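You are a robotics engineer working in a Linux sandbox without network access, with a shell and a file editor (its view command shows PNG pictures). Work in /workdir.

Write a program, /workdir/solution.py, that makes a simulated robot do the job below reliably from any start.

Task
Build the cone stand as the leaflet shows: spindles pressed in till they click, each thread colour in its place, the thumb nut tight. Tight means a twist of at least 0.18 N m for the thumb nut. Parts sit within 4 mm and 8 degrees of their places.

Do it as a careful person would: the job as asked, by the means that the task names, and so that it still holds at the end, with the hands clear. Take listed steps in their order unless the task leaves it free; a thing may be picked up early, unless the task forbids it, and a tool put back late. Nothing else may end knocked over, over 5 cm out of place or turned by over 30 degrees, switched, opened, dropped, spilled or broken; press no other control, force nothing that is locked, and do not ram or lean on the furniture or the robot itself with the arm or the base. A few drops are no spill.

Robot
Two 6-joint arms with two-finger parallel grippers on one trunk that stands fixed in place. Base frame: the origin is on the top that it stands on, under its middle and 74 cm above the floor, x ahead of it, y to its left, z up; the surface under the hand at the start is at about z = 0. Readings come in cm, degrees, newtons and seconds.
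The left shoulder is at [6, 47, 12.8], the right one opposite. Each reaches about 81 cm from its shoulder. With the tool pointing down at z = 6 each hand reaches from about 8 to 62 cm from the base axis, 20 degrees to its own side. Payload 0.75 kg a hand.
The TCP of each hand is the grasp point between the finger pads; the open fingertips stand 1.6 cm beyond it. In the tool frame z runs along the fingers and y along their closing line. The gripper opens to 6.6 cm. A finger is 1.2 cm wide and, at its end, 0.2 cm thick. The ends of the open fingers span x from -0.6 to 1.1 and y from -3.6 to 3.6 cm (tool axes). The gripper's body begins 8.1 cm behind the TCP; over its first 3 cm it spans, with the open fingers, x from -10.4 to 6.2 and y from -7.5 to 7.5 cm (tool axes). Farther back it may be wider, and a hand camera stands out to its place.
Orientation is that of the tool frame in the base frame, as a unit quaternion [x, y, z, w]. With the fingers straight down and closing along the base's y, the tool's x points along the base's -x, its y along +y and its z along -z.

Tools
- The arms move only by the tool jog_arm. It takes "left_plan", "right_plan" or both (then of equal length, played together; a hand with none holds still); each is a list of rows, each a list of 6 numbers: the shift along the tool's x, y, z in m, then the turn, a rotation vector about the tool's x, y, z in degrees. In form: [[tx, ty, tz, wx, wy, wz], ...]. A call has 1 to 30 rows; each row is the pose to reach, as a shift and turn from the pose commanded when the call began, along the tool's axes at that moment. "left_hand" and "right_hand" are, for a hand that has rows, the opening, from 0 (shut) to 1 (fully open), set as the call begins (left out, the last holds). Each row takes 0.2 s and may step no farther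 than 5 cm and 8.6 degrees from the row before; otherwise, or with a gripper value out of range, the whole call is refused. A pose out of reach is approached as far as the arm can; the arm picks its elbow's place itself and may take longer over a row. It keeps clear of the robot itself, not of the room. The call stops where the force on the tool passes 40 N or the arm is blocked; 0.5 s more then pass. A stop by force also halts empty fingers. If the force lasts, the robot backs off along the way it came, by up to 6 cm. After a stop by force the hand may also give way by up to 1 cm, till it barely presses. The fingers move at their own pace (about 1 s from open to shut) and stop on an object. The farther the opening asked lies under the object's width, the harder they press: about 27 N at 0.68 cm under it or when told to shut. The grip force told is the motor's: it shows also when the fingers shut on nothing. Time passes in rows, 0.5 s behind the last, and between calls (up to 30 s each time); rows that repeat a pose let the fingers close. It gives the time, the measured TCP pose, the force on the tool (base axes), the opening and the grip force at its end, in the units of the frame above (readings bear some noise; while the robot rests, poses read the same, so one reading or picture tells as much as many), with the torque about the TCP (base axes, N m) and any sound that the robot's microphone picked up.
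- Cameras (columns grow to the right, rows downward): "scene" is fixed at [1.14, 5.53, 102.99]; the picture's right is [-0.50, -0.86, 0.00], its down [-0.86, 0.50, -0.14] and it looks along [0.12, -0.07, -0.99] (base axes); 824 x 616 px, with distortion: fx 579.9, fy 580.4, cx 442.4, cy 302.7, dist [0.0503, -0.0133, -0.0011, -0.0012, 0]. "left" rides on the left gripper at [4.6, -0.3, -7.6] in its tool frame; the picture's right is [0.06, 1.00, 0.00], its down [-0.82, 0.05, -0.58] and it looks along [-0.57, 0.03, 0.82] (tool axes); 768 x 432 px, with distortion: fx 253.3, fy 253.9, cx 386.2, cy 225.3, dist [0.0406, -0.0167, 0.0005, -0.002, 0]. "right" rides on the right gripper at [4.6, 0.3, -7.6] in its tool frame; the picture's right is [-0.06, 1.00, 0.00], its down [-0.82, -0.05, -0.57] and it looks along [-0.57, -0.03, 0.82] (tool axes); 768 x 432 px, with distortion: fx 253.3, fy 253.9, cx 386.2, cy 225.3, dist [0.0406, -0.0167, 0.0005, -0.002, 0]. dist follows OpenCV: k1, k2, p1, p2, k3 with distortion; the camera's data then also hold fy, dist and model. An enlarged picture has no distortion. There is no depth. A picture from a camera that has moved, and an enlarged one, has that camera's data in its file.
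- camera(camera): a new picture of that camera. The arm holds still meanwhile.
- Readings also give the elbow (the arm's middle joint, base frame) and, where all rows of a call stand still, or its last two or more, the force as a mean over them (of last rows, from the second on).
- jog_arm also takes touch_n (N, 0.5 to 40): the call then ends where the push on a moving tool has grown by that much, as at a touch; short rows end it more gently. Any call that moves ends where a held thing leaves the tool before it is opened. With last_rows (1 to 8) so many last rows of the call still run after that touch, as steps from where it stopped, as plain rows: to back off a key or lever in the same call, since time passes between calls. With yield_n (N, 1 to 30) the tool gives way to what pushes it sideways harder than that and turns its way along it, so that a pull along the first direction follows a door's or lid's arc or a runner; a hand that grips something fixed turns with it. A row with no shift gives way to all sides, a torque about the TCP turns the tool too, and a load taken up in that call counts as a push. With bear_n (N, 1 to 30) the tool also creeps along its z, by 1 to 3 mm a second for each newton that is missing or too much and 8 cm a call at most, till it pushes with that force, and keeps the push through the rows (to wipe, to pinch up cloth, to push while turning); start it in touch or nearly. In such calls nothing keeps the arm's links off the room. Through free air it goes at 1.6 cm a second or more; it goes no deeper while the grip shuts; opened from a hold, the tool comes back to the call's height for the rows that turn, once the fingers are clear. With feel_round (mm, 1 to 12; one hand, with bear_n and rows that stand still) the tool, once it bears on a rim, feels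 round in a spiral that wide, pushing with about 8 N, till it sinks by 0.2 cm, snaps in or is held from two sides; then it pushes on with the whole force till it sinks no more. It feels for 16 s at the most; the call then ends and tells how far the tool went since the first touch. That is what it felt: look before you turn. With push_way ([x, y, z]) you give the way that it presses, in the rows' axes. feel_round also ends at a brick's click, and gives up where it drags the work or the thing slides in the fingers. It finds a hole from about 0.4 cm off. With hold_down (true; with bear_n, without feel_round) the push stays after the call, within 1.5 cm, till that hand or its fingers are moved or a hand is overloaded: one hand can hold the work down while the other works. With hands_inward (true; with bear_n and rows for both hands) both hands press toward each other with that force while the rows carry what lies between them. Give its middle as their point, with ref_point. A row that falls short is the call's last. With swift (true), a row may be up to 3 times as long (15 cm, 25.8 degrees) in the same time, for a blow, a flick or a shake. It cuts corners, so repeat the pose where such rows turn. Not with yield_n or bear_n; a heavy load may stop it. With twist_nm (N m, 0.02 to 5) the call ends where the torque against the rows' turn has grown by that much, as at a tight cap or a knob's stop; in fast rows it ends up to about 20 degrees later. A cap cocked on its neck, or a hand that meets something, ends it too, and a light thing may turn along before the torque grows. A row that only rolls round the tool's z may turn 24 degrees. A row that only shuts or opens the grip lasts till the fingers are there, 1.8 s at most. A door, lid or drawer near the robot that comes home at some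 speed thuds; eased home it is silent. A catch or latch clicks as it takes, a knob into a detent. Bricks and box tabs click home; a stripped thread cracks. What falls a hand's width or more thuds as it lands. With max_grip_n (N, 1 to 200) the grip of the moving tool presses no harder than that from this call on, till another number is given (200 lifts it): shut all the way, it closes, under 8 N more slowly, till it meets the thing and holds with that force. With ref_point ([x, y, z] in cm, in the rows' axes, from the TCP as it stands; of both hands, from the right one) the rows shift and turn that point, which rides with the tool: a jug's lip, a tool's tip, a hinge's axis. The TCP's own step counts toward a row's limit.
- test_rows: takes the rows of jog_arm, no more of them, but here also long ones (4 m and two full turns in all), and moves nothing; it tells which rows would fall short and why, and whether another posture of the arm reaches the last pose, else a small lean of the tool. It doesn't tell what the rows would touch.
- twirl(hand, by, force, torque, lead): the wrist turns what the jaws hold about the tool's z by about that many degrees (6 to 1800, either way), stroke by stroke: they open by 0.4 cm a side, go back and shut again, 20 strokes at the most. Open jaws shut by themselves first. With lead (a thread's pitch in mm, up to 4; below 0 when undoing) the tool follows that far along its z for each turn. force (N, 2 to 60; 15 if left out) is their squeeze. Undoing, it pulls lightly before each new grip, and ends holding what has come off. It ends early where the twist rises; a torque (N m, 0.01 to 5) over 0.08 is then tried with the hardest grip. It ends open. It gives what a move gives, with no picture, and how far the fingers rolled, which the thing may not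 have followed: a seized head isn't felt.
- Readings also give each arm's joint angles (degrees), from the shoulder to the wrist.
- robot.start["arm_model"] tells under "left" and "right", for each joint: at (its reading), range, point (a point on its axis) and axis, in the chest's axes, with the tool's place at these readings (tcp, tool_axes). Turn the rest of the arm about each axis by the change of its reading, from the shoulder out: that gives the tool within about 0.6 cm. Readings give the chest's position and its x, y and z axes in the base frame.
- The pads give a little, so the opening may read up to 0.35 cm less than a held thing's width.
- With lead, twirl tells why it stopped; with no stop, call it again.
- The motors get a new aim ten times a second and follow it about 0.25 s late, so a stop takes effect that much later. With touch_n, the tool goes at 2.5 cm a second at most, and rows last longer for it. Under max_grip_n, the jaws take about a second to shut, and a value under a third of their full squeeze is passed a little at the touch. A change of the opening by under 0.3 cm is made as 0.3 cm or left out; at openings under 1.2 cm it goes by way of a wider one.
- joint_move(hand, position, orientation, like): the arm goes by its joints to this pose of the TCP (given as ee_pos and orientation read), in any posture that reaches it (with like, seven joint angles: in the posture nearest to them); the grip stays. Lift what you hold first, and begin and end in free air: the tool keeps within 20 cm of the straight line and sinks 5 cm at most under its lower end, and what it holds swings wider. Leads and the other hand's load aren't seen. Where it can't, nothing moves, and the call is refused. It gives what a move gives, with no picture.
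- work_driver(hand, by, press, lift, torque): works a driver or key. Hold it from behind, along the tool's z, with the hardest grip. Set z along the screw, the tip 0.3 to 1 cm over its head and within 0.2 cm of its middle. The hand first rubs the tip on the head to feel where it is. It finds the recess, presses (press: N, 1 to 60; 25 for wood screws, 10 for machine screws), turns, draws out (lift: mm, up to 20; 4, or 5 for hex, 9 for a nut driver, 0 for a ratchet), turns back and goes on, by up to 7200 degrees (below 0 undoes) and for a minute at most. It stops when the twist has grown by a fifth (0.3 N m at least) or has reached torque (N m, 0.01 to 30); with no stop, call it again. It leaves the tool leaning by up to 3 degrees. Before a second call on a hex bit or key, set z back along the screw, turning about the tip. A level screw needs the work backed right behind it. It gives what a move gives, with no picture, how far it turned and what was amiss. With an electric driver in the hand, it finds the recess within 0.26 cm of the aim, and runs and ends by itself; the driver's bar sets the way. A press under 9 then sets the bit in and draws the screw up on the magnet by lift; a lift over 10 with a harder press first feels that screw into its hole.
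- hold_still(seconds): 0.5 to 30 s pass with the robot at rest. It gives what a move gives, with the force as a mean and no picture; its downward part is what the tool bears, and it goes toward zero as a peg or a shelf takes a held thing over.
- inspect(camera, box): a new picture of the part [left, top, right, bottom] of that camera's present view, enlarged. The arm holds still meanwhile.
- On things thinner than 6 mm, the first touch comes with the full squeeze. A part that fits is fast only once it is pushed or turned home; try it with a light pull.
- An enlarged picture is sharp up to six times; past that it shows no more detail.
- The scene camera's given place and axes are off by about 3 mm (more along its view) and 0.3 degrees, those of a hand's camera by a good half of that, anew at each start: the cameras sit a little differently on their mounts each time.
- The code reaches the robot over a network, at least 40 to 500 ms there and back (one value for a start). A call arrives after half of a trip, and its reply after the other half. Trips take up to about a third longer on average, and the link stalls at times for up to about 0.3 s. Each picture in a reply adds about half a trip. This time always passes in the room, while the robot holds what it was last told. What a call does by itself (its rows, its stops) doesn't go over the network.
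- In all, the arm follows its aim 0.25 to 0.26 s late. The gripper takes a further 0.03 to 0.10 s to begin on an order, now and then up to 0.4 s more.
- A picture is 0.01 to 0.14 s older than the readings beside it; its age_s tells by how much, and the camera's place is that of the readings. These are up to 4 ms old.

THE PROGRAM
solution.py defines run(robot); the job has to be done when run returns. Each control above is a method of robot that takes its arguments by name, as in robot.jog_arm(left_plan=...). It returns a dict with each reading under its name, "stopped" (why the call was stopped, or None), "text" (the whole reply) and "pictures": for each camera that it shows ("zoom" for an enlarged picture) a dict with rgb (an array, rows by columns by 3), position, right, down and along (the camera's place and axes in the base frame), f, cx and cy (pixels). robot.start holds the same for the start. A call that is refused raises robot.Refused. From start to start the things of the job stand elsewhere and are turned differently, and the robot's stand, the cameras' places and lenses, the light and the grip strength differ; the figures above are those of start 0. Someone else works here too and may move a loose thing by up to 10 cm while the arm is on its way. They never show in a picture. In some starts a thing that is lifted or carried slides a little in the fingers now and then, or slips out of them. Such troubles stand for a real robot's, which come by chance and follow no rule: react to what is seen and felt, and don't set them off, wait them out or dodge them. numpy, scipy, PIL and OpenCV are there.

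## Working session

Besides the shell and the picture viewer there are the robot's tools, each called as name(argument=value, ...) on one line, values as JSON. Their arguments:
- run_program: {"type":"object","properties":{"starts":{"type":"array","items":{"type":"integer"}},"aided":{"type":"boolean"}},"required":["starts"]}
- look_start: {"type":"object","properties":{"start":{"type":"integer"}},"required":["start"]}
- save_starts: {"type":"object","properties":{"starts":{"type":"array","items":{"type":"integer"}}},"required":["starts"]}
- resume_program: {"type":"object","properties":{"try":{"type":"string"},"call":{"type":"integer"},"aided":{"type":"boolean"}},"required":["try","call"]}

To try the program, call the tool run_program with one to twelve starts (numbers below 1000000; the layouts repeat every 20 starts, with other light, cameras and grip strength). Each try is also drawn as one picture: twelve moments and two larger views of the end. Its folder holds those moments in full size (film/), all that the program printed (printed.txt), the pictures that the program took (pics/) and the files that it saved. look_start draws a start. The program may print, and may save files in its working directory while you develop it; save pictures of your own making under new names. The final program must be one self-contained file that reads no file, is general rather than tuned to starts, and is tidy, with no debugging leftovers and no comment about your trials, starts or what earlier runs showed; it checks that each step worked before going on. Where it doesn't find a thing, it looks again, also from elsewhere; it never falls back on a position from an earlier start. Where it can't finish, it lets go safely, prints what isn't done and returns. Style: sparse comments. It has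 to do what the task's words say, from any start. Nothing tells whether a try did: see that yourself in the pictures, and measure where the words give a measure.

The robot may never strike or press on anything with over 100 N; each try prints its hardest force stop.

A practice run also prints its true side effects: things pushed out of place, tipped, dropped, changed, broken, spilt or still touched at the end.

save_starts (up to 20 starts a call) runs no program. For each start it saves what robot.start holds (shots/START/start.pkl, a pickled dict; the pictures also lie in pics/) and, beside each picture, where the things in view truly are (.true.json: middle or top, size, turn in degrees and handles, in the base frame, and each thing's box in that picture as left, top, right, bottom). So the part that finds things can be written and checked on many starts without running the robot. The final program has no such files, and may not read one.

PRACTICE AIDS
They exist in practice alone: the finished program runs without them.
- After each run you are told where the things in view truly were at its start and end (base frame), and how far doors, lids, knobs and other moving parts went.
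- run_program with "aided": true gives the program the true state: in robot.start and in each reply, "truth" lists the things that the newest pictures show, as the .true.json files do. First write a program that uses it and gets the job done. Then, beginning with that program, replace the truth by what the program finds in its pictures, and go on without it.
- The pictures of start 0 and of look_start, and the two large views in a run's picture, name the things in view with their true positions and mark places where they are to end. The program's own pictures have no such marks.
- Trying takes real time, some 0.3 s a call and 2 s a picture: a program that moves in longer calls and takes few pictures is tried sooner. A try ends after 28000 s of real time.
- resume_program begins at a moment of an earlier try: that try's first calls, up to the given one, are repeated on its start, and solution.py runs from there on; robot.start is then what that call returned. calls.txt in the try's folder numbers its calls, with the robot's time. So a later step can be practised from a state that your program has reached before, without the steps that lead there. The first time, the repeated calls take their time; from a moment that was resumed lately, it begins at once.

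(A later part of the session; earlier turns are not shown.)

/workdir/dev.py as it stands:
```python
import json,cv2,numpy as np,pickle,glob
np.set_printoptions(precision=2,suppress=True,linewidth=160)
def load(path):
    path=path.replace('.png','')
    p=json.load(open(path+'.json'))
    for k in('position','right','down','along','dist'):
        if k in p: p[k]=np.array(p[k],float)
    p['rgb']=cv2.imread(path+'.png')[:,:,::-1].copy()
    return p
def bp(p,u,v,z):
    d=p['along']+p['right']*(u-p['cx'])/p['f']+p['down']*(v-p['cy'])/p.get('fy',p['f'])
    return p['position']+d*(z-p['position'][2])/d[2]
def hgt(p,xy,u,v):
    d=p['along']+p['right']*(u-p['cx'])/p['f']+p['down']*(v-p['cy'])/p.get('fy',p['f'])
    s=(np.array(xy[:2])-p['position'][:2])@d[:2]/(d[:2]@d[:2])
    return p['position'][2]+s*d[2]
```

```bash
cd /workdir; cat src/i_fit.py src/dev.py
```

```text
# ---------------------------------------------------------------- fitting parts

STANDOFF = 2.2
PLAY = {BASE: (0.05, 0.05, 0.005, 0.01, 0.01, 0.2), SPINDLE: (0.01, 0.01, 0.01, 0.7, 0.7, 0.01),
        MAST: (0.01, 0.01, 0.01, 0.4, 0.4, 0.5), BAR: (0.03, 0.03, 0.08, 1.2, 1.2, 1), NUT: (0.02, 0.02, 0.2, 0.5, 0.5, 0.01)}
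OTHER_PLAY = 0.1, 0.1, 0.2, 0.8, 0.8, 0.01
IN_HAND = 0.12, 0.03, 0.12, 0.4, 1.3, 0.4
HAND_ERROR = 0.15, 0.15, 0.13, 0.27, 0.27, 0.27


def watch(room, watcher, point, known):
    """Brings a free hand's camera to where it sees the point, if possible across the known heading; whether it did."""
    cloud, screens = room.cloud(watcher), room.screens([watcher])
    targets = point + box((-0.8, 0.8), (-0.8, 0.8), (-0.9, 0.3, 1.6))
    poses = [sighting(watcher, point, heading, tilt, distance, off_axis) for heading in range(0, 360, 15)
             for tilt, off_axis in ((10, 32), (25, 28), (40, 22), (55, 16), (66, 16)) for distance in (21, 27, 34)]
    options = []
    for T in poses + [watcher.tool]:
        ray = put(T, watcher.mount[:3, 3]) - point
        if angle_of(-ray, put(pose(R=T), spin(-24, 1)[:3, 2])) < 17:
            alike = max(0, abs((heading_of(ray) - known) % 180 - 90) - 25) / 10
            stays = np.allclose(T, watcher.tool)
            options.append((watcher.strain(T) + norm(ray) / 12 + abs(angle_of(ray, UP) - 58) / 25 + alike - 1.5 * stays, T))
    best = 14, None
    for cost, T in sorted(options, key=lambda option: option[0]):
        if cost >= best[0]:
            break
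        eye = put(T, watcher.mount[:3, 3])
        hidden = np.any([solid.hides(put(inv(at), targets), put(inv(at), eye), grown) for solid, at, grown in screens], 0)
        cost += 8 * hidden.mean()
        if cost < best[0] and room.clearance(watcher, watcher.joints_for(T), WIDEST, cloud) > 2.2:
            best = cost, T
    DEV.note('watch', best[0], best[1] is not None and np.array([heading_of(put(best[1], watcher.mount[:3, 3]) - point), angle_of(put(best[1], watcher.mount[:3, 3]) - point, UP)]).round())  #dev
    if best[1] is not None and not np.allclose(best[1], watcher.tool):
        room.travel(watcher, best[1], WIDEST)
    return best[1] is not None


def rough_shift(links, shifts, index):
    """The shift at which most edges match for one of the changes of the links, given the shifts of the others."""
    D = [pose(shift) for shift in shifts]
    links = [(view, edges, lambda own, place=place: place(D[:index] + own + D[index + 1:])) for view, edges, place in links]
    best = 0.35, np.zeros(3)
    for shift in sorted(0.55 * box(*[(0, -1, 1)] * 3), key=norm)[:19]:
        (change,), matched = align(links, [(0.25, 0.25, 0.25, 0.05, 0.05, 0.05)], (0.45, 0.3, 0.2), np.r_[shift, 0, 0, 0])
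        if share_of(matched) > best[0] + 0.05:
            best = share_of(matched), change[:3, 3]
        if best[0] > 0.68:
            break
    return best[1]


def gauge(room, arm, views, marks, scales):
    """Fits the marks, the held part and the poses of the cameras to the views, of which the first is the arm's.

    Gives the share of the edges that matched for each of these things.
    """
    held = [arm.held] * bool(arm.held)
    things = marks + held
    spreads = [PLAY.get(mark.kind, OTHER_PLAY) for mark in marks] + [IN_HAND] * len(held) + [HAND_ERROR] * len(views)
    for scale in scales:
        tools = {view: view.T @ inv(view.mount) for view in views}

        def tool(D, view):
            return tools[view] @ D[len(things) + views.index(view)]

        def placed(D, thing):
            if thing is arm.held:
                return tool(D, views[0]) @ about(PINCH, D[len(marks)]) @ inv(arm.grasp)
            T = thing.T
            while thing in marks:
                T, thing = about(thing.T[:3, 3], D[marks.index(thing)]) @ T, thing.carrier
            return T

        def link(thing, view):
            other = views[-1] if view is views[0] else views[0]
            edges = edges_in(view, thing.kind, thing.T, room.screens([thing] + room.arms) + other.hand_screen)
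            return view, edges, lambda D: inv(tool(D, view) @ view.mount) @ placed(D, thing)

        links = {(thing, view): link(thing, view) for thing in things for view in views}
        start = np.zeros((len(spreads), 6))
        for k in range(len(views))[::-1] if scale == 1 else ():
            seen = [links[mark, views[k]] for mark in marks]
            if held and k == 0 < len(views) - 1 and sum(len(edges) for _, edges, _ in seen) < 25:
                seen = [links[arm.held, view] for view in views[1:]]
            start[len(things) + k, :3] = rough_shift(seen, start[:, :3], len(things) + k)
        D, matched = align(list(links.values()), scale * np.array(spreads), scale * np.array([0.55, 0.4, 0.3, 0.22]), start)
        if scale < 1: DEV.shot('gauge ' + things[-1].name)  #dev
        DEV.note('  gauge', *[x for t, d in zip([t.name[-4:] for t in things] + ['cam'] * 3, D) for x in (t, np.r_[d[:3, 3], angles(d)])], ' '.join('%d/%d' % (m.sum(), len(m)) for m in matched), 'rough', start[len(things):, :3].ravel() if scale == 1 else '')  #dev
        shares = {thing: share_of(matched[i * len(views):(i + 1) * len(views)]) for i, thing in enumerate(things)}
        poses = {thing: placed(D, thing) for thing in things if shares[thing] > 0.35}
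        for thing, T in poses.items():
            room.move(thing, T)
            if thing is arm.held:
                arm.grasp = inv(T) @ tool(D, views[0])
        for k, view in enumerate(views):
            if share_of(matched[k::len(views)]) > 0.4:
                view.T = tool(D, view) @ view.mount
        arm.trust(views[0])
    if len(views) > 1:
        room.other(arm).trust(views[-1])
    return shares


def find_in_hand(room, arm, views):
    """Looks for the held part wherever it may have slid or swung between the fingers."""
    part, screens, pinch = arm.held, room.screens([arm.held]), arm.tool @ pose(PINCH)
    slips = box((0, -0.8, 0.8, -1.6, 1.6), (0, -6, 6, -13, 13, -24, 24, -40, 40, -60, 60), (0, 0.8, 1.6, 2.4, -0.8))
    best = 0.5, part.T
    for x, swing, z in sorted(slips, key=lambda slip: norm(slip * (1, 0.06, 0.6)))[:130]:
        M = spin(swing, 1) @ pose((x, 0, z)) @ inv(pinch) @ part.T
        links = [(view, edges_in(view, part.kind, pinch @ M, screens), lambda D, view=view: inv(view.T) @ pinch @ D[0] @ M)
                 for view in views]
        D, matched = align(links, [(0.25, 0.03, 0.25, 0.4, 3, 0.4)], (0.6, 0.35, 0.2, 0.1))
        if share_of(matched) > best[0] + 0.03:
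            best = share_of(matched), pinch @ D[0] @ M
        if best[0] > 0.75:
            break
    DEV.note('  in hand', best[0], (inv(pinch) @ best[1] @ inv(part.T) @ pinch)[:3, 3], angles(inv(pinch) @ best[1] @ inv(part.T) @ pinch))  #dev
    arm.grasp = inv(best[1]) @ arm.tool
    arm.follow()


def measure(room, arm, seat, sides=1):
    """Measures a seat and the parts at it with the hand's camera, and with the other hand's from so many sides."""
    base, watcher, mouth = room.base, room.other(arm), put(seat.T, seat.entry * UP)
    near = mouth + box((-6, 6), (-6, 6), (-3, 6))
    views, known = [], heading_of(arm.tool[:3, 1]) + 90
    for _ in range(sides):
        if watch(room, watcher, mouth, known):
            views.append(watcher.look(np.vstack([near, base.corners]) if mouth[2] < 15 else near))
            known = heading_of(views[-1].T[:3, 3] - mouth)
    views.insert(0, arm.look())
    marks = [base] + [thing for thing in room.riders(base) if norm((thing.T[:3, 3] - mouth)[:2]) < 2.5]
    shares = gauge(room, arm, views, marks, (1, 0.4))
    if max(shares[mark] for mark in marks) < 0.4:
        if sides == 2:
            raise Lost(base)
        return measure(room, arm, seat, 2)
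    if arm.held and shares[arm.held] < 0.6:
        find_in_hand(room, arm, views)
        shares = gauge(room, arm, views, marks, (0.4,))
    return shares


def line_up(room, arm, seat, sides):
    """Brings the held part over its seat, and measures both."""
    part = arm.held
    for _ in range(4):
        _, T, drop = placing(room, arm, part.kind, seat, arm.grasp, min(arm.width + 1, WIDEST), room.cloud(but=[part]))
        if T is None:
            raise Unfit('the %s cannot be fitted as it is held' % part.name)
        turned = inv(seat.T) @ T @ inv(arm.grasp)
        room.travel(arm, seat.above(T, seat.entry + STANDOFF))
        shares = measure(room, arm, seat, sides)
        off = inv(seat.above(seat.T @ turned @ arm.grasp, seat.entry + STANDOFF)) @ arm.tool
        DEV.note('lined', part.name, np.array(list(shares.values())), off[:3, 3], angles(off), 'release', drop)  #dev
        if shares[part] < 0.45 or shares[seat.carrier] < 0.35 and sides == 1:
            sides = 2
        elif norm(off[:3, 3]) < 1.6 and norm(angles(off)) < 5:
            return Insertion(room, arm, seat, turned, drop)
    raise Unfit('the %s does not show over its place' % part.name)


class Insertion:
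    """A held part on its way into its seat. Heights count from the mouth that it is to pass."""

    def __init__(self, room, arm, seat, turned, drop=0.0):
        self.room, self.arm, self.part, self.seat = room, arm, arm.held, seat
        self.turned, self.drop = turned, drop
        self.mouth, self.aside = seat.entry, np.eye(4)

    def goal(self, height):
        return self.seat.above(self.seat.T @ self.aside @ self.turned @ self.arm.grasp, self.mouth + height)

    @property
    def foot(self):
        return inv(self.arm.grasp)[:3, 3]

    @property
    def height(self):
        return self.seat.height_of(self.part) - self.mouth

    def sink(self, depth, step=0.25):
        """Lets the part down in steps till it is that deep or stalls."""
        stalls = 0
        while self.height > -depth and stalls < (2 if self.height < 0.2 else 4):
            before = self.height
            self.arm.creep(self.goal(max(before - step, -depth - 0.25)), self.foot)
            stalls = stalls + 1 if self.height > before - max(0.1, 0.25 * min(step, before + depth)) else 0
        DEV.note('  sunk', self.height, put(inv(self.seat.T), self.part.T[:3, 3])[:2], 'Fz', self.arm.force[2])  #dev

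    def tap(self, depth, asides):
        """Taps the foot on the mouth at each of the asides till it sinks in that deep; whether it did."""
        for self.aside in asides:
            self.sink(depth + 0.2)
            if self.height < -depth:
                self.aside = np.eye(4)
                return True
            touch = self.height
            for _ in range(2):
                if self.height < touch + 0.2:
                    self.arm.play([self.arm.steered(self.goal(max(touch, 0) + 0.45), self.foot)] * 2)
        return False

    def is_in(self, depth):
        """Whether the cameras see the part in the mouth, and not just pushed aside in the fingers."""
        share = measure(self.room, self.arm, self.seat)[self.part]
        off = inv(self.seat.T) @ self.part.T
        DEV.note('  is in', share, self.height, off[:2, 3], angle_of(off[:3, 2], UP))  #dev
        return self.height < 0.3 - depth and norm(off[:2, 3]) < 0.6 and angle_of(off[:3, 2], UP) < 12

    def press(self, forces, depth):
        """Presses down ever harder till it clicks or is that deep."""
        for newtons in forces:
            self.arm.bear(self.goal(self.height), self.foot, newtons)
            DEV.note('  press', newtons, self.height, put(inv(self.seat.T), self.part.T[:3, 3])[:2], 'Fz', self.arm.force[2])  #dev
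            if self.arm.clicked or self.arm.reply['stopped'] or self.height < -depth:
                break


def enter(room, arm, seat, mouths):
    """Leads the held part through the mouths, each a height over the seat and the depth that shows it has passed."""
    count = 0
    for attempt in range(7):
        insertion = line_up(room, arm, seat, 2 if attempt or seat.carrier.kind is MAST else 1)
        arm.slide(insertion.goal(0.8), 0.6)
        for insertion.mouth, depth in mouths:
            taps = 3 if insertion.mouth == seat.entry else 8
            asides = [pose(put(spin(137 * k), ((0.06 + 0.02 * attempt) * (k > count), 0, 0))) for k in range(count, count + taps)]
            count += taps
            if not (insertion.tap(depth, asides) and insertion.is_in(depth)):
                break
        else:
            return insertion
        arm.slide(raised(arm.tool, seat.entry + STANDOFF - max(seat.height_of(arm.held), 0)), 0.8)
    raise Unfit('the %s does not go in' % arm.held.name)


def let_go(arm, back=4):
    arm.held = None
    arm.relax()
    arm.jaws(min(arm.width + 1.1, WIDEST))
    arm.slide(arm.tool @ pose((0, 0, -back)), 1.0)


def withdraw(room, arm):
    """Draws the hand straight out of whatever it is at: up with a part in it, else backward."""
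    arm.relax()
    cloud = room.cloud(but=[arm.held])
    for distance in range(12):
        T = raised(arm.tool, distance) if arm.held else arm.tool @ pose((0, 0, -distance))
        if room.clearance(arm, arm.joints_for(T), arm.gap, cloud, arm.load) > 1:
            if distance and arm.strain(T) < np.inf:
                arm.slide(T, 1.0)
            break


def confirm(room, arm, part, seat):
    """Checks that a part that has left the hand sits in its place."""
    for sides in (1, 2):
        part.T, part.carrier = seat.T, seat.carrier
        share = measure(room, arm, seat, sides).get(part, 0)
        DEV.note('SEATED?', part.name, share, (inv(seat.T) @ part.T)[:3, 3], angles(inv(seat.T) @ part.T)); dev_near(part)  #dev
        if share > 0.5 and abs(seat.height_of(part)) < 0.35:
            return
    part.carrier = None
    raise Lost(part)


def set_down(room, arm, places):
    """Puts the held part on the first of the places that the arm can take it to."""
    part, cloud = arm.held, room.cloud(but=[arm.held])
    for place in places:
        _, T, _ = placing(room, arm, part.kind, place, arm.grasp, min(arm.width + 1.1, WIDEST), cloud, 12)
        if T is not None:
            break
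    else:
        raise Trouble('there is no place for the %s' % part.name)
    room.travel(arm, raised(T, 3))
    insertion = Insertion(room, arm, place, inv(place.T) @ T @ inv(arm.grasp))
    insertion.sink(-0.6, 0.8)
    insertion.sink(0.4)
    let_go(arm)
    part.T = place.T @ insertion.turned


class Dev:
    first = 0; calls = 0; truth = []; now = 0
    def stage(self, room, tag):
        dev_save(room, tag); self.troubles = max(self.troubles - 1, 0)
    def trouble(self, room, error):
        self.note('TROUBLE', repr(error)[:150], 'call', self.calls); dev_truth('trouble', [getattr(error, 'thing', Thing('none', 0, 0)).name])
        self.troubles += 1
        assert self.troubles < self.most
    def nut(self, arm, tag):
        o = []
        for t in arm.reply.get('truth') or []:
            if t['name'] == 'thumb nut': o += [t['centre'], t['yaw']]
            if t['name'] in ('cone stand base', 'thread guide bar'): o += [t['name'][-3:], t['yaw'], t['tilt']]
        self.note(tag[:60], *o, 'Fz', arm.force[2], 'Tz', arm.reply[arm.name + '_ft_torque'][2], 'gap', arm.gap, arm.reply[arm.name + '_grasp_force'])
    def nut_test(self, *a): pass
    on = False; troubles = 0; most = 5; n = 0; log = []; tag = ''
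    def overlay(self, links, D, matched, owner):
        self.last = (links, D, matched, owner)
    def draw(self, name):
        links, D, matched, owner = self.last; ims = {}
        for k, (view, edges, place) in enumerate(links):
            im = ims.setdefault(id(view), view.rgb[:, :, ::-1].copy())
            if len(edges):
                for p, ok in zip(view.trace(place(D), edges)[0], matched[owner == k]):
                    cv2.circle(im, (int(p[0] * 16), int(p[1] * 16)), 20, (0, 200, 0) if ok else (0, 0, 255), -1, cv2.LINE_AA, 4)
        for j, im in enumerate(ims.values()):
            cv2.imwrite('%s_%d.jpg' % (name, j), im)
    def shot(self, tag):
        self.n += 1; self.draw('f%03d_%s' % (self.n, tag.replace(' ', '')))
    def note(self, *a):
        with open('notes.txt', 'a') as f:
            f.write(' '.join(np.array2string(np.asarray(x), precision=2, suppress_small=True, max_line_width=300) if isinstance(x, (np.ndarray, float, np.floating)) else str(x) for x in a) + '\n')
    def heard(self, arm):
        extra = [l for l in arm.reply['text'].split('\n') if not l.startswith(('left_', 'right_', 'time', 'chest')) and 'joints allow' not in l]
        if extra: self.note('  !!', arm.name, 'call', self.calls, ' / '.join(extra)[:200])
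    def keep(self, name, x):
        import pickle
        with open(name + '.pkl', 'ab') as f: pickle.dump(x, f)
DEV = Dev()
def dev_truth(tag, names=None):
    for t in DEV.truth:
        if 'foot_top_z' in t and (names is None or t['name'].split()[-1] in [n.split()[-1] for n in names]): DEV.note('   TRUE', tag, t['name'], t['centre'], t['yaw'], t['tilt'], t['foot_top_z'])
def dev_near(part):
    for t in DEV.truth:
        if 'foot_top_z' in t and t['name'].split()[-1] == part.name.split()[-1] and norm(np.array(t['centre'][:2]) - part.middle[:2]) < 5: DEV.note('   TRUE', t['name'], t['centre'], t['yaw'], t['tilt'], t['foot_top_z'])
def dev_say(arm, tag):
    DEV.note(' >', tag, 'tcp', arm.tool[:3, 3], 'tilt', angles(arm.tool @ spin(180, 1)), 'F', arm.force, 'gap', arm.gap)
KINDS = [BASE, SPINDLE, PAD, HOLDER, *CONES, MAST, BAR, NUT, BLOCK, LEAFLET]
def dev_save(room, tag):
    import pickle
    st = dict(things=[(t.name, KINDS.index(t.kind), t.T, room.things.index(t.carrier) if t.carrier else None) for t in room.things], scene=room.scene_shift, mat=room.mat.T,
              arms=[{**{k: getattr(a, k) for k in ('offsets', 'shift', 'fix', 'slack', 'grasp', 'width', 'mount', 'told_mount', 'u', 'gap', 'pushed')}, 'held': room.things.index(a.held) if a.held else None,
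                     'lens': (a.lens.f, a.lens.centre, a.lens.distortion)} for a in room.arms], calls=DEV.calls)
    pickle.dump(st, open('state_%s.pkl' % tag, 'wb')); DEV.note('STATE', tag, 'call', DEV.calls, 'time', DEV.now)
def dev_load(robot, st):
    start = dict(robot.start)
    if 'chest position' not in start: start['chest position'] = (0, 0, 12.8)
    pic = dict(rgb=np.zeros((432, 768, 3), np.uint8), right=(1, 0, 0), down=(0, 1, 0), along=(0, 0, 1), position=(0, 0, 0), f=1, cx=1, cy=1)
    start['pictures'] = dict(left=pic, right=pic)
    for h in ('left', 'right'):
        for k, v in (('_ee_pos', (30, 0, 20)), ('_orientation', (0, 1, 0, 0)), ('_finger_gap', 6.6), ('_contact_force', (0, 0, 0))): start.setdefault(h + k, v)
    robot.start = start
    room = Room(robot); room.scene_shift = st['scene']; room.mat = Thing('mat', BOARD, st['mat'])
    room.things = [Thing(n, KINDS[k], T) for n, k, T, b in st['things']]
    for t, (n, k, T, b) in zip(room.things, st['things']): t.carrier = None if b is None else room.things[b]
    for a, d in zip(room.arms, st['arms']):
        d = dict(d); h = d.pop('held'); a.lens.f, a.lens.centre, a.lens.distortion = d.pop('lens')
        for k, v in d.items(): setattr(a, k, v)
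        a.held = None if h is None else room.things[h]
    DEV.calls = st['calls']
    return room
class Counted:
    def __init__(s, robot): s.r = robot; s.start = robot.start; s.Refused = robot.Refused; DEV.calls = 0
    def __getattr__(s, n):
        def call(**k):
            DEV.calls += 1; r = getattr(s.r, n)(**k); DEV.now = r.get('time', DEV.now); return r
        return call
def dev_guard(f):
    def run(robot):
        try: f(Counted(robot))
        except Exception as e:
            import traceback; DEV.note('CRASH', traceback.format_exc()); print('CRASH', repr(e)[:150])
    return run
```

```bash
cd /workdir; cat src/j_job.py; cat m_plain.py m_all.py; cat build.py
```

```text
# ---------------------------------------------------------------- the thumb nut

THREAD, PITCH = 0.75, 0.1  # how far the nut has to be screwed down, and how far it goes in a turn
TIGHT = 0.22


def strokes_for(room, nut, at):
    """The arm and the grip that turn the nut farthest in one stroke, with the first and the last angle."""
    cloud, best = room.cloud(but=[nut]), (np.inf,)
    for arm, grip in product(room.arms, grips(NUT)):
        costs = []
        for angle in range(0, 360, 10):
            T = at(grip, angle, THREAD)
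            cost = max(arm.strain(T), arm.strain(T @ pose((0, 0, -3))) - 4)
            costs.append(cost if cost < 4 and room.clearance(arm, arm.joints_for(T), 3.9, cloud) > 0.2 else np.inf)
        for first, length in product(range(36), range(3, 16)):
            cost = grip.cost + max(costs[k % 36] for k in range(first, first + length + 1)) - length
            if cost < best[0]:
                best = cost, arm, grip, 10 * (first + length), 10 * first
    if best[0] == np.inf:
        raise Trouble('the thumb nut is out of reach')
    return best[1:]


def tighten(room, seat):
    """Screws the nut down, stroke by stroke, till the twist ends two strokes in a row."""
    nut, axis = room.all(NUT)[0], Seat(seat.carrier, pose(TENON * UP), 1.0)

    def at(grip, angle, height):
        return axis.above(pose(axis.T[:3, 3], room.base.T) @ spin(angle) @ grip.T, height)

    def arc(begin, end, step):
        return [arm.joints_for(at(grip, angle, height)) for angle in np.linspace(begin, end, int(abs(end - begin) / step) + 2)[1:]]

    arm, grip, first, last = strokes_for(room, nut, at)
    DEV.note('strokes', arm.name, angle_of(grip.T[:3, 2], -UP), first, last)  #dev
    room.travel(arm, at(grip, first, axis.height_of(nut)) @ pose((0, 0, -3)), 3.9)
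    measure(room, arm, axis)
    height, stops, squeeze = axis.height_of(nut), 0, 15
    arm.slide(at(grip, first, height), 0.7)
    for stroke in range(int(2.2 * 360 * THREAD / PITCH / (first - last))):
        if stroke % 3 == 0 or height < 0.2 or stops:
            share = measure(room, arm, axis, min(stops, 1))[nut]
            height = max(axis.height_of(nut), 0) if share > 0.4 else height
            DEV.note('  nut', share, axis.height_of(nut))  #dev
        if stops >= 2 and height < 0.25:
            DEV.nut_test(room, arm, at, grip, first, height)  #dev
            return arm.slide(arm.tool @ pose((0, 0, -3)), 1.0)
        arm.trim(at(grip, first, height), PINCH, 0.15, 1)
        arm.jaws(0, max_grip_n=squeeze)
        if not 2 < arm.gap < 3:
            arm.jaws(3.9)
            raise Trouble('the fingers missed the thumb nut')
        path = arc(first, last, 8 if height > 0.15 else 5)
        stopped = arm.play(path + path[-1:], twist_nm=TIGHT)
        angle = first - (first - last) * (norm(np.array(path) - arm.u, axis=1).argmin() + 1) / len(path)
        stops = stops + 1 if stopped else 0
        DEV.nut(arm, 'stroke %d %.0f %s' % (stroke, first - angle, stopped))  #dev
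        squeeze += 2 * (height < 0.05 and not stopped)
        height = max(height - PITCH * (first - angle) / 360, 0)
        arm.play([arm.u] * 3 + arc(angle, first, 8), 3.9)
    raise Trouble('the thumb nut does not get tight')


# ---------------------------------------------------------------- the job

def find_base(room):
    """Finds the base and the mat that it stands on."""
    room.things, room.mat = [], None
    for least, swings in product((0.78, 0.6), ((0, 0), (70, 0), (-35, 30))):
        for arm, swing in zip(room.arms, swings):
            room.travel(arm, arm.home + swing * np.eye(6)[0], WIDEST)
        view = room.scene()
        if not survey(room, [view], least, least < 0.7, PARTS[:1]):
            break
    else:
        raise Trouble('the base is not to be seen')
    shift = (MAT - room.base.T[2, 3]) * UP
    room.scene_shift, view.T, room.base.T = room.scene_shift + shift, pose(shift) @ view.T, pose(shift) @ room.base.T
    survey(room, [view], 0.65, parts=PARTS[:2])
    guess = pose(room.base.middle * (1, 1, 0))
    room.mat = Thing('mat', BOARD, likeliest(scan(view, BOARD, [guess], 18, 0.8) + [(0.1, guess)])[1])
    return view


def get_ready(room):
    """Calibrates both arms and finds all parts."""
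    views = [find_base(room)]
    survey(room, views, 0.8)
    for arm in room.arms:
        views += calibrate(room, arm)[:2]
        room.park(arm)
    shift = np.mean([arm.shift for arm in room.arms], 0) * (1, 1, 0)
    room.scene_shift = room.scene_shift - shift
    for arm in room.arms:
        arm.shift = arm.shift - shift
    for item in room.things + views + [room.mat]:
        item.T = pose(-shift) @ item.T
    missing = survey(room, views[1:], 0.8)
    for arm in room.arms:
        for view in overview(room, arm) if missing else ():
            views.append(view)
            missing = survey(room, [view], 0.8)
            if not missing:
                break
        room.park(arm)
    missing = missing and survey(room, views, 0.62) and survey(room, views, 0.6, True)
    if set(missing) - {'leaflet'}:
        raise Trouble('this is not to be seen: ' + ', '.join(missing))


def empty_hands(room):
    for arm in room.arms:
        if arm.held:
            set_down(room, arm, free_places(room, arm.held))


def put_aside(room, thing, place):
    DEV.note('stopover', thing.name, place and put(place.place, thing.kind.solid.middle), place and heading_of(place.T[:3, 0]))  #dev
    arm = place and pick(room, [thing], place)
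    if not arm:
        room.misses.append((thing.kind, thing.middle))
        raise Lost(thing)
    set_down(room, arm, [place] + free_places(room, thing))


def fetch(room, things, seat):
    """Takes one of the things, by way of a stopover on the mat if no grip suits both its place and its seat."""
    empty_hands(room)
    for _ in range(3):
        refresh(room, room.scene())
        arm = pick(room, things, seat)
        if arm:
            return arm
        put_aside(room, things[0], stopover(room, things[0], seat))
    raise Trouble('no grip suits the %s' % things[0].name)


def make_room(room, to_come):
    """Lays the long parts out anew that no grip would suit once the steps before theirs are done."""
    empty_hands(room)
    later = {}
    for _, kind, seat, _ in to_come:
        thing = next(thing for thing in room.loose(kind) if thing not in later)
        with supposing(later):
            easy = kind not in (MAST, BAR) or plan(room, [thing], seat, 8)[1]
            seated = seat.T
        place = not easy and stopover(room, thing, seat, later)
        if place:
            put_aside(room, thing, place)
        later[thing] = seated


def recover(room, trouble):
    for arm in room.arms:
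        withdraw(room, arm)
    if isinstance(trouble, Lost):
        look_again(room, trouble.thing)
    elif isinstance(trouble, Unfit):
        empty_hands(room)
    else:
        for arm in sorted(room.arms, key=lambda arm: bool(arm.held)):
            room.park(arm)


def persist(room, task, tries=8):
    """Does the task, and takes it up again after a mishap."""
    trouble = None
    for _ in range(tries):
        try:
            if trouble:
                recover(room, trouble)
            return task()
        except Trouble as error:
            trouble = error
            DEV.trouble(room, error)  #dev
    raise trouble


def fit(room, kind, seat, how):
    """Fits a part of that kind; after a mishap it goes on with the same part."""
    things, arm = room.loose(kind), None

    def task():
        nonlocal things, arm
        if not (arm and (arm.held or things[0].carrier)):
            arm = None
            arm = fetch(room, things, seat)
            things, arm.clicked = [arm.held], False
        part = things[0]
        try:
            if arm.held:
                how(room, arm, seat)
                let_go(arm)
        except Lost as lost:
            if lost.thing is not part or norm((part.T - seat.T)[:2, 3]) > 3:
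                raise
            arm.jaws(min(arm.width + 1.1, WIDEST))
        confirm(room, arm, part, seat)
        if kind is SPINDLE and not arm.clicked:
            part.T, part.carrier = raised(part.T, 0.5), None
            raise Trouble('the spindle has not clicked')

    persist(room, task)


def press_in(room, arm, seat):
    insertion = enter(room, arm, seat, [(seat.entry, 0.22)])
    for most in (20, 26, 32):
        insertion.press(np.linspace(6, most, 4), seat.entry + 0.5)
        DEV.note('CLICK', arm.clicked)  #dev
        if arm.clicked:
            return
        arm.relax()
        if not insertion.is_in(0.22):
            raise Trouble('the spindle is not in its hole')
    arm.clicked = insertion.height < 0.1 - seat.entry


def slide_on(room, arm, seat):
    insertion = enter(room, arm, seat, [(seat.entry, min(0.7, seat.entry / 2))])
    insertion.sink(seat.entry - insertion.drop, 1.2)


def seat_bar(room, arm, seat):
    insertion = enter(room, arm, seat, [(seat.entry, 0.6), (TENON - SHAFT, 0.5)])
    insertion.sink(insertion.mouth - 0.1)


def on_spindle(room, hole, height):
    """The seat on the hole's spindle at that height over the base's foot."""
    spindle = min(room.all(SPINDLE), key=lambda thing: norm(thing.T[:3, 3] - put(room.base.T, (*hole, 0))))
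    return Seat(spindle, pose((0, 0, height - SPINDLE_FOOT)), SPINDLE_FOOT + 8.5 - height, (0.3, 1.2, 2.2))


def steps(room):
    """The leaflet's steps: what each is called, the kind of part, its seat and the way to fit it."""
    base, mast = room.base, room.all(MAST)[0]
    for hole in sorted(HOLES, key=lambda hole: put(base.T, (*hole, 0))[1]):
        yield 'spindles', SPINDLE, Seat(base, pose((*hole, SPINDLE_FOOT)), PLATE - SPINDLE_FOOT), press_in
    for name, kinds, height in (('foam pads', [PAD] * 3, PLATE), ('cone holders', [HOLDER] * 3, PLATE + 1), ('cones', CONES, PLATE + 1)):
        for k in (1, 0, 2):
            yield name, kinds[k], on_spindle(room, HOLES[k], height), slide_on
    yield 'mast', MAST, Seat(base, pose((*SOCKET, PLATE)), SOCKET_TOP - PLATE), slide_on
    yield 'guide bar', BAR, Seat(mast, pose(SHAFT * UP), STUD - SHAFT), seat_bar
    yield 'thumb nut', NUT, Seat(mast, pose((TENON + THREAD) * UP), STUD - TENON - THREAD), slide_on


def build(room, to_do):
    persist(room, lambda: get_ready(room), 3)
    DEV.stage(room, 'ready')  #dev
    for index, (name, kind, seat, how) in enumerate(steps(room)):
        if index < DEV.first: continue  #dev
        del to_do[:to_do.index(name)]
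        if kind is CONES[1]:
            with suppress(Trouble):
                persist(room, lambda: make_room(room, list(steps(room))[index:]), 4)
        fit(room, kind, seat, how)
        DEV.stage(room, 'step%d' % index)  #dev
    persist(room, lambda: tighten(room, seat), 3)


def leave(room):
    """Puts down what is still held and takes the hands away."""
    for arm in room.arms:
        with suppress(Trouble):
            withdraw(room, arm)
    with suppress(Trouble):
        empty_hands(room)
    for arm in room.arms:
        with suppress(Trouble):
            room.park(arm)


def run(robot):
    room = Room(robot)
    to_do = ['spindles', 'foam pads', 'cone holders', 'cones', 'mast', 'guide bar', 'thumb nut']
    try:
        build(room, to_do)
        print('The cone stand is built.')
    except Trouble as trouble:
        print('Stopped, as %s. Not done: %s.' % (trouble, ', '.join(to_do)))
    leave(room)
run = dev_guard(run)
def nut_test(room, arm, at, grip, first, height):
    dev_save(room, 'tight')
    for squeeze in (8, 12, 16, 22):
        arm.jaws(0, max_grip_n=squeeze)
        for a in (8, 16, 24):
            arm.play([arm.joints_for(at(grip, first - a + k, height)) for k in (4, 0, 0, 0)], touching=True); DEV.nut(arm, 'test %d %d' % (squeeze, a))
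        arm.play([arm.pushed] * 3 + [arm.joints_for(at(grip, first - a, height)) for a in (18, 12, 6, 0)], 3.9); DEV.nut(arm, 'test back')
DEV.nut_test = nut_test
run = dev_guard(run)
import sys,glob,re
# build.py [final] [main file]
final='final' in sys.argv
main=[a for a in sys.argv[1:] if a!='final']
s=''.join(open(f).read() for f in sorted(glob.glob('src/[a-y]_*.py')))
if final:
    s=''.join(l for l in s.splitlines(True) if '#dev' not in l).rstrip()+'\n'
else:
    s+='\n'+open('src/dev.py').read()+''.join('\n'+open(m).read() for m in main)
open('solution.py','w').write(s); compile(s,'solution.py','exec'); print(len(s.splitlines()),'lines')
```

```bash
cd /workdir; ls runs | tail -30; cat notes.sh; ./notes.sh 020_start103 'gauge|trim|^left_|^right_|^chest|^time|watch|stops so far|^again' 170 | head -150
```

```text
012_start19
013_start19
014_start3
014_start5
015_start19
015_start3
015_start5
016_start19
016_start3
016_start5
017_start1
017_start14
017_start17
017_start19
018_start1
018_start14
018_start17
018_start19
020_start100
020_start101
020_start103
020_start104
020_start107
020_start110
020_start111
020_start112
020_start114
020_start117
020_start118
020_start119
#!/bin/bash
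# notes.sh run [egrep-exclude]
grep -Ev "${2:-^found|^cal|^fingers|^offsets}" /workdir/runs/$1/notes.txt | sed -E 's/ +/ /g; s/\[ /[/g; s/ \]/]/g; s/([^0-9])0\.([0-9])/\1.\2/g' | cut -c1-${3:-200}
found base .88 [36.09 -2.49 2.94] .15 [.88 .67 .54]
found leaflet 1. [60.29 -2.5 13.28] .17 [1. .57 .56]
found red cone .82 [32.27 -20.57 5.16] .1 [.82 .5 .38]
found guide bar .92 [22.14 -2.64 1.13] -179.87 [.92 .67 .49]
found foam pad .96 [34.79 17.08 .99] -0. [.96 .96 .63]
found foam pad .96 [44.19 31.78 1.06] .01 [.96 .63 .55]
found cone holder .88 [28.48 -27.72 2.93] .02 [.88 .77 .64]
found thumb nut .9 [42.99 16.15 1.4] 0. [.9 .57 .55]
fingers left [.23 -.02 -.25] 1.
cal left 0 15 .72 165 [-.91 -1.02 .19] [-1.39 -.78 3.5]
cal left 55 10 .79 166 [.08 -.05 -.2] [.03 .02 -.44]
cal left 0 42 .77 175 [-.15 .25 -.06] [-.09 -.35 .55]
cal left -50 25 .83 183 [.27 .03 .16] [.14 .21 -.15]
cal left 15 8 .87 220 [-.2 -.01 .02] [.22 -.29 .08]
offsets left [.3 -.03 .29 .54 -2.05 -3.19] [-1.12 -.55 .26]
fingers right [.21 .06 -.42] .96
cal right 0 15 .84 187 [-.49 .66 .23] [.21 -3.96 -.28]
cal right 55 10 .82 174 [-.32 -.05 -.46] [.38 -1.09 .08]
cal right 0 42 .9 209 [-.2 -.19 -.11] [.13 -.18 .04]
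cal right -50 25 .87 188 [.32 -.1 .04] [-0. .51 .24]
cal right 15 8 .94 236 [-.27 .16 -.02] [.02 -.21 -.18]
offsets right [1.43 .18 -.09 -4.03 -2.83 2.1] [-.9 -.14 .13]
found foam pad .99 [36.82 27.18 .96] -0. [.99 .52 .5]
found mast .93 [48.69 -1.73 1.95] .1 [.9 .84 .82]
found spindle block .9 [25.37 20.66 2.23] .25 [.9 .62 .61]
found yellow cone .92 [40.12 -20.76 5.38] -.02 [.92 .38]
found cone holder .9 [32.79 -33.98 2.76] -0. [.9 .55]
found cone holder .82 [12.92 -33.59 2.7] -0. [.82]
found blue cone .68 [43.46 -34.87 3.03] 21.36 []
STATE ready call 43 time 112.2
plan spindle left 1.54 3.2 tilt 28. at [0. 0. 4.] [-49.29 -17.72 147.46 4.75 24.19 -5.46]
locate spindle .68 [.52 .56] moved [-.49 .38 -.01] z 1.52 free 15.29 [1.38 -1.27 -.13]
grip spindle .85 1. [.01 .07 -.17] 24.4
 in hand .75 [-.79 -.02 .61] [.2 .1 -.05]
lined spindle [.84 .73] [-.72 .31 .42] [.46 .26 -.29] release 0.
 sunk -.02 [.26 .06] Fz 6.3
 sunk -.18 [-.06 .04] Fz .2
 sunk -.09 [.1 -.06] Fz 2.9
lined spindle [.8 .81] [-.36 -.14 -.71] [.69 -1.51 .06] release 0.
 sunk -.07 [0. -.17] Fz 4.8
 sunk -.31 [-.07 -.06] Fz 1.8
explore [3. 2.28]
 explored 40 4
 is in .82 -.35 [-.01 .03] 3.21
 press 6. -.61 [-.02 -.01] Fz 3.1
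 press 10.67 -.77 [.03 -.06] Fz 11.5
 !! left call 102 heard: snap
 press 15.33 -1.22 [-.01 0.] Fz 13.9
CLICK True
SEATED? spindle .77 [-0. 0. -0.] [-.06 .18 -0.]
 TRUE steel spindle [34.4, -10.0, 5.7] 67. 1 [1.4, 9.9]
STATE step0 call 107 time 239.6
plan spindle left .5 3.2 tilt 10. at [0. 0. 4.] [-54.85 -2.25 126.56 2.43 47.45 -8.62]
locate spindle .86 [.84 .88] moved [.02 .09 -.02] z 1.51 free 1.13 [.31 -.33 -.43]
grip spindle .88 1. [.05 -.07 .15] 24.5
lined spindle [.8 .95] [-.44 -.07 -.24] [.36 -.73 -.51] release 0.
 sunk -.48 [-.05 -.11] Fz 5.3
 is in .91 -.45 [-.12 .04] 2.78
 press 6. -.69 [-.09 .01] Fz 4.
 press 10.67 -.87 [-.08 -.02] Fz 11.5
 !! left call 127 heard: snap
 press 15.33 -1.34 [-.13 .06] Fz 13.8
CLICK True
SEATED? spindle .78 [-.01 .01 -0.] [-2.11 -1.75 0.]
 TRUE steel spindle [34.3, -2.1, 5.7] 73. 2 [1.4, 10.0]
STATE step1 call 132 time 271.9
plan spindle left 0. 3.2 tilt 0. at [0. 0. 4.] [-58.1 10.41 109.51 -.54 61.97 5.26]
locate spindle .88 [.82 .92] moved [.09 .03 -.05] z 1.48 free 3.05 [-.1 .17 -.68]
grip spindle .88 1. [.12 .04 .13] 24.3
lined spindle [.91 .67] [.09 -.13 -.24] [-.62 -1.44 .1] release 0.
 sunk .6 [.05 -.05] Fz 6.2
 sunk .59 [.04 -.03] Fz 11.9
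 sunk -.05 [.02 -.13] Fz 10.1
explore [2.47 2.92]
 explored 170 4
lined spindle [.84 .62] [.09 .06 -.44] [1.22 .14 .12] release 0.
 sunk .04 [-0. -.08] Fz 8.
 sunk .2 [-.13 .01] Fz 2.8
 sunk .12 [.08 -.14] Fz 9.
explore [2.77 2.57]
 explored 14 4
explore [2.06 2.73]
 explored 28 4
lined spindle [.83 .66] [-.25 .38 -.99] [.27 -1. -.25] release 0.
 sunk .68 [.03 -.14] Fz 11.4
 sunk .66 [.03 -.27] Fz 7.7
 sunk .61 [.15 -.05] Fz 12.3
explore [3. 2.46]
 explored 20 4
explore [2.61 2.77]
 explored 27 4
 in hand .83 [-.49 .04 .89] [.39 16.25 .02]
lined spindle [.86 .94] [-.72 -.08 .62] [-.07 15.01 -.14] release 0.
explore [3. 2.5]
 explored 17 4
explore [2.43 3.]
 explored 15 5
lined spindle [.85 .87] [.43 .24 -.07] [.22 .45 -.2] release 0.
 sunk -.04 [.02 -.06] Fz 6.6
 sunk -.53 [.05 -.16] Fz 5.1
explore [3. 2.46]
 explored 39 4
 is in .85 -.42 [-.13 -.08] 2.15
 press 6. -.47 [-.14 -.08] Fz 1.
 press 10.67 -.5 [-.14 -.08] Fz 7.5
 press 15.33 -.64 [-.16 -.06] Fz 12.9
 !! left call 280 heard: snap
 press 20. -1.25 [-.25 .1] Fz 13.6
CLICK True
SEATED? spindle .79 [-.01 0. 0.] [-1.03 -1.28 -0.]
 TRUE steel spindle [34.3, 5.7, 5.7] 86. 2 [1.4, 9.9]
STATE step2 call 286 time 519.9
plan foam pad left 1.6 6.6 tilt 10. at [0. 0. 1.05] [-33.68 9.18 121.43 2.19 40.85 -2.01]
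locate foam pad .98 [.81 .84] moved [-.25 -.26 .09] z .55 free .3 [.01 -0. -.02]
grip foam pad 5.3 5.6 [-0. .1 .02] 4.3
lined foam pad [.88 .95 .79] [.47 -.29 -.03] [.03 -.99 .11] release 1.2
 sunk -.05 [.03 .03] Fz 2.
 sunk -.94 [-.02 -.01] Fz 7.1
 in hand .5 [0. 0. -0.] [-0. 0. -0.]
 is in .09 -1.02 [.29 -.12] 1.65
 !! left call 320 stopped in row 2 (left hand): the held thing left the tool; the commanded pose is now the measured one
SEATED? foam pad .06 [0. 0. 0.] [0. -0. -0.]
 TRUE foam pad [37.8, -5.9, 3.1] -28. 180 [2.6, 3.6]
explore [3. 3.]
 explored 0 3
SEATED? foam pad .05 [-0. 0. -0.] [-0. 0. 0.]
 TRUE foam pad [37.8, -5.9, 3.1] -28. 180 [2.6, 3.6]
TROUBLE Lost('the foam pad is not where it was') call 329
 TRUE trouble foam pad [37.8, -5.9, 3.1] -28. 180 [2.6, 3.6]
 TRUE trouble foam pad [34.9, 17.4, 1.1] -77. 0 [.6, 1.6]
 TRUE trouble foam pad [44.5, 31.9, .8] 93. 7 [.0, 1.7]
plan foam pad left 1.75 6.6 tilt 20. at [0. 0. 1.13] [-43.94 8.87 118.34 -.83 35.93 4.6]
locate foam pad .84 [.81 .88] moved [.6 -1.35 -1.75] z .65 free .77 [.08 -.05 -.15]
plan foam pad left 2.69 6.6 tilt 20. at [0. 0. 1.13] [-47.58 12.82 117.33 10.85 33. -22.9]
TROUBLE Lost('the foam pad is not where it was') call 338
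 TRUE trouble foam pad [37.8, -5.9, 3.1] -28. 180 [2.6, 3.6]
 TRUE trouble foam pad [34.9, 17.4, 1.1] -77. 0 [.6, 1.6]
 TRUE trouble foam pad [44.5, 31.9, .8] 93. 7 [.0, 1.7]
plan foam pad left 1.75 6.6 tilt 20. at [0. 0. 1.13] [-43.98 8.75 118.72 -.93 35.72 4.84]
locate foam pad .77 [.8 .9] moved [.6 -1.37 -1.77] z .64 free .52 [.04 -.04 -.08]
plan foam pad left 2.71 6.6 tilt 20. at [0. 0. 1.13] [-47.6 12.85 117.32 10.88 32.98 -22.95]
TROUBLE Lost('the foam pad is not where it was') call 346
 TRUE trouble foam pad [37.8, -5.9, 3.1] -28. 180 [2.6, 3.6]
 TRUE trouble foam pad [34.9, 17.4, 1.1] -77. 0 [.6, 1.6]
 TRUE trouble foam pad [44.5, 31.9, .8] 93. 7 [.0, 1.7]
plan foam pad left 1.75 6.6 tilt 20. at [0. 0. 1.13] [-43.98 8.75 118.73 -.91 35.69 4.83]
locate foam pad .69 [.81 .92] moved [.61 -1.37 -1.78] z .62 free 2.84 [.07 -.11 -.02]
plan foam pad left 2.69 6.6 tilt 20. at [0. 0. 1.13] [-47.58 12.89 117.31 10.87 32.95 -22.92]
TROUBLE Lost('the foam pad is not where it was') call 358
 TRUE trouble foam pad [37.8, -5.9, 3.1] -28. 180 [2.6, 3.6]
```

```bash
cd /workdir; ls runs/020_start103 | head -100; cat mont.py; cat mv.py
```

```text
cal.pkl
calls.txt
f001_spindle_0.jpg
f002_gaugespindle_0.jpg
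f002_gaugespindle_1.jpg
f003_gaugespindle_0.jpg
f003_gaugespindle_1.jpg
f004_gaugespindle_0.jpg
f004_gaugespindle_1.jpg
f004_gaugespindle_2.jpg
f005_gaugespindle_0.jpg
f005_gaugespindle_1.jpg
f006_gaugespindle_0.jpg
f006_gaugespindle_1.jpg
f007_spindle_0.jpg
f008_gaugespindle_0.jpg
f008_gaugespindle_1.jpg
f009_gaugespindle_0.jpg
f009_gaugespindle_1.jpg
f010_gaugespindle_0.jpg
f010_gaugespindle_1.jpg
f011_spindle_0.jpg
f012_gaugespindle_0.jpg
f012_gaugespindle_1.jpg
f013_gaugespindle_0.jpg
f013_gaugespindle_1.jpg
f013_gaugespindle_2.jpg
f014_gaugespindle_0.jpg
f014_gaugespindle_1.jpg
f014_gaugespindle_2.jpg
f015_gaugespindle_0.jpg
f015_gaugespindle_1.jpg
f015_gaugespindle_2.jpg
f016_gaugespindle_0.jpg
f016_gaugespindle_1.jpg
f016_gaugespindle_2.jpg
f017_gaugespindle_0.jpg
f017_gaugespindle_1.jpg
f017_gaugespindle_2.jpg
f018_gaugespindle_0.jpg
f018_gaugespindle_1.jpg
f019_gaugespindle_0.jpg
f019_gaugespindle_1.jpg
f020_foampad_0.jpg
f021_gaugefoampad_0.jpg
f021_gaugefoampad_1.jpg
f022_gaugefoampad_0.jpg
f022_gaugefoampad_1.jpg
f023_gaugefoampad_0.jpg
f023_gaugefoampad_1.jpg
f024_gaugefoampad_0.jpg
f024_gaugefoampad_1.jpg
f025_gaugefoampad_0.jpg
f025_gaugefoampad_1.jpg
f025_gaugefoampad_2.jpg
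f026_foampad_0.jpg
f027_foampad_0.jpg
f028_foampad_0.jpg
film
film.png
moves.pkl
notes.txt
pics
printed.txt
solution.py
state_ready.pkl
state_step0.pkl
state_step1.pkl
state_step2.pkl
import sys,cv2,numpy as np
# usage: mont.py out cols width files...
out,cols,w=sys.argv[1],int(sys.argv[2]),int(sys.argv[3])
ims=[]
for f in sys.argv[4:]:
    i=cv2.imread(f)
    if i is None: continue
    i=cv2.resize(i,(w,int(i.shape[0]*w/i.shape[1])),interpolation=cv2.INTER_AREA)
    cv2.putText(i,'/'.join(f.split('/')[-3:]).replace('/pics/',' ').replace('/film/',' ').replace('.png',''),(3,14),0,0.45,(0,0,255),1)
    ims.append(i)
h=max(i.shape[0] for i in ims)
ims=[np.pad(i,((0,h-i.shape[0]),(0,0),(0,0))) for i in ims]
while len(ims)%cols: ims.append(np.zeros_like(ims[0]))
cv2.imwrite(out,np.vstack([np.hstack(ims[k:k+cols]) for k in range(0,len(ims),cols)]))
import sys,pickle,numpy as np
# mv.py run first last : moves
np.set_printoptions(precision=1,suppress=True,linewidth=200)
f=open('runs/%s/moves.pkl'%sys.argv[1],'rb'); M=[]
while True:
    try: M.append(pickle.load(f))
    except EOFError: break
T={round(float(l.split()[1]),1):int(l.split()[0]) for l in open('runs/%s/calls.txt'%sys.argv[1]) if l.split()[0].isdigit()}
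for n,(u0,s0),part,sl,u,opt,r in M:
    c=T.get(round(r['time'],1),-1)
    if int(sys.argv[2])<=c<=int(sys.argv[3]):
        print(c,n[0],len(part),'goal',part[-1],'err',u-part[-1],'F',np.array(r[n+'_contact_force']),'T',np.round(np.array(r[n+'_ft_torque'])*100).astype(int),'gap %.1f'%r[n+'_finger_gap'],{k.split('_')[-1]:round(v,2) for k,v in opt.items()},(r['stopped'] or '')[:int(sys.argv[4]) if sys.argv[4:] else 40])
        if len(sys.argv)>5: print(part)
```

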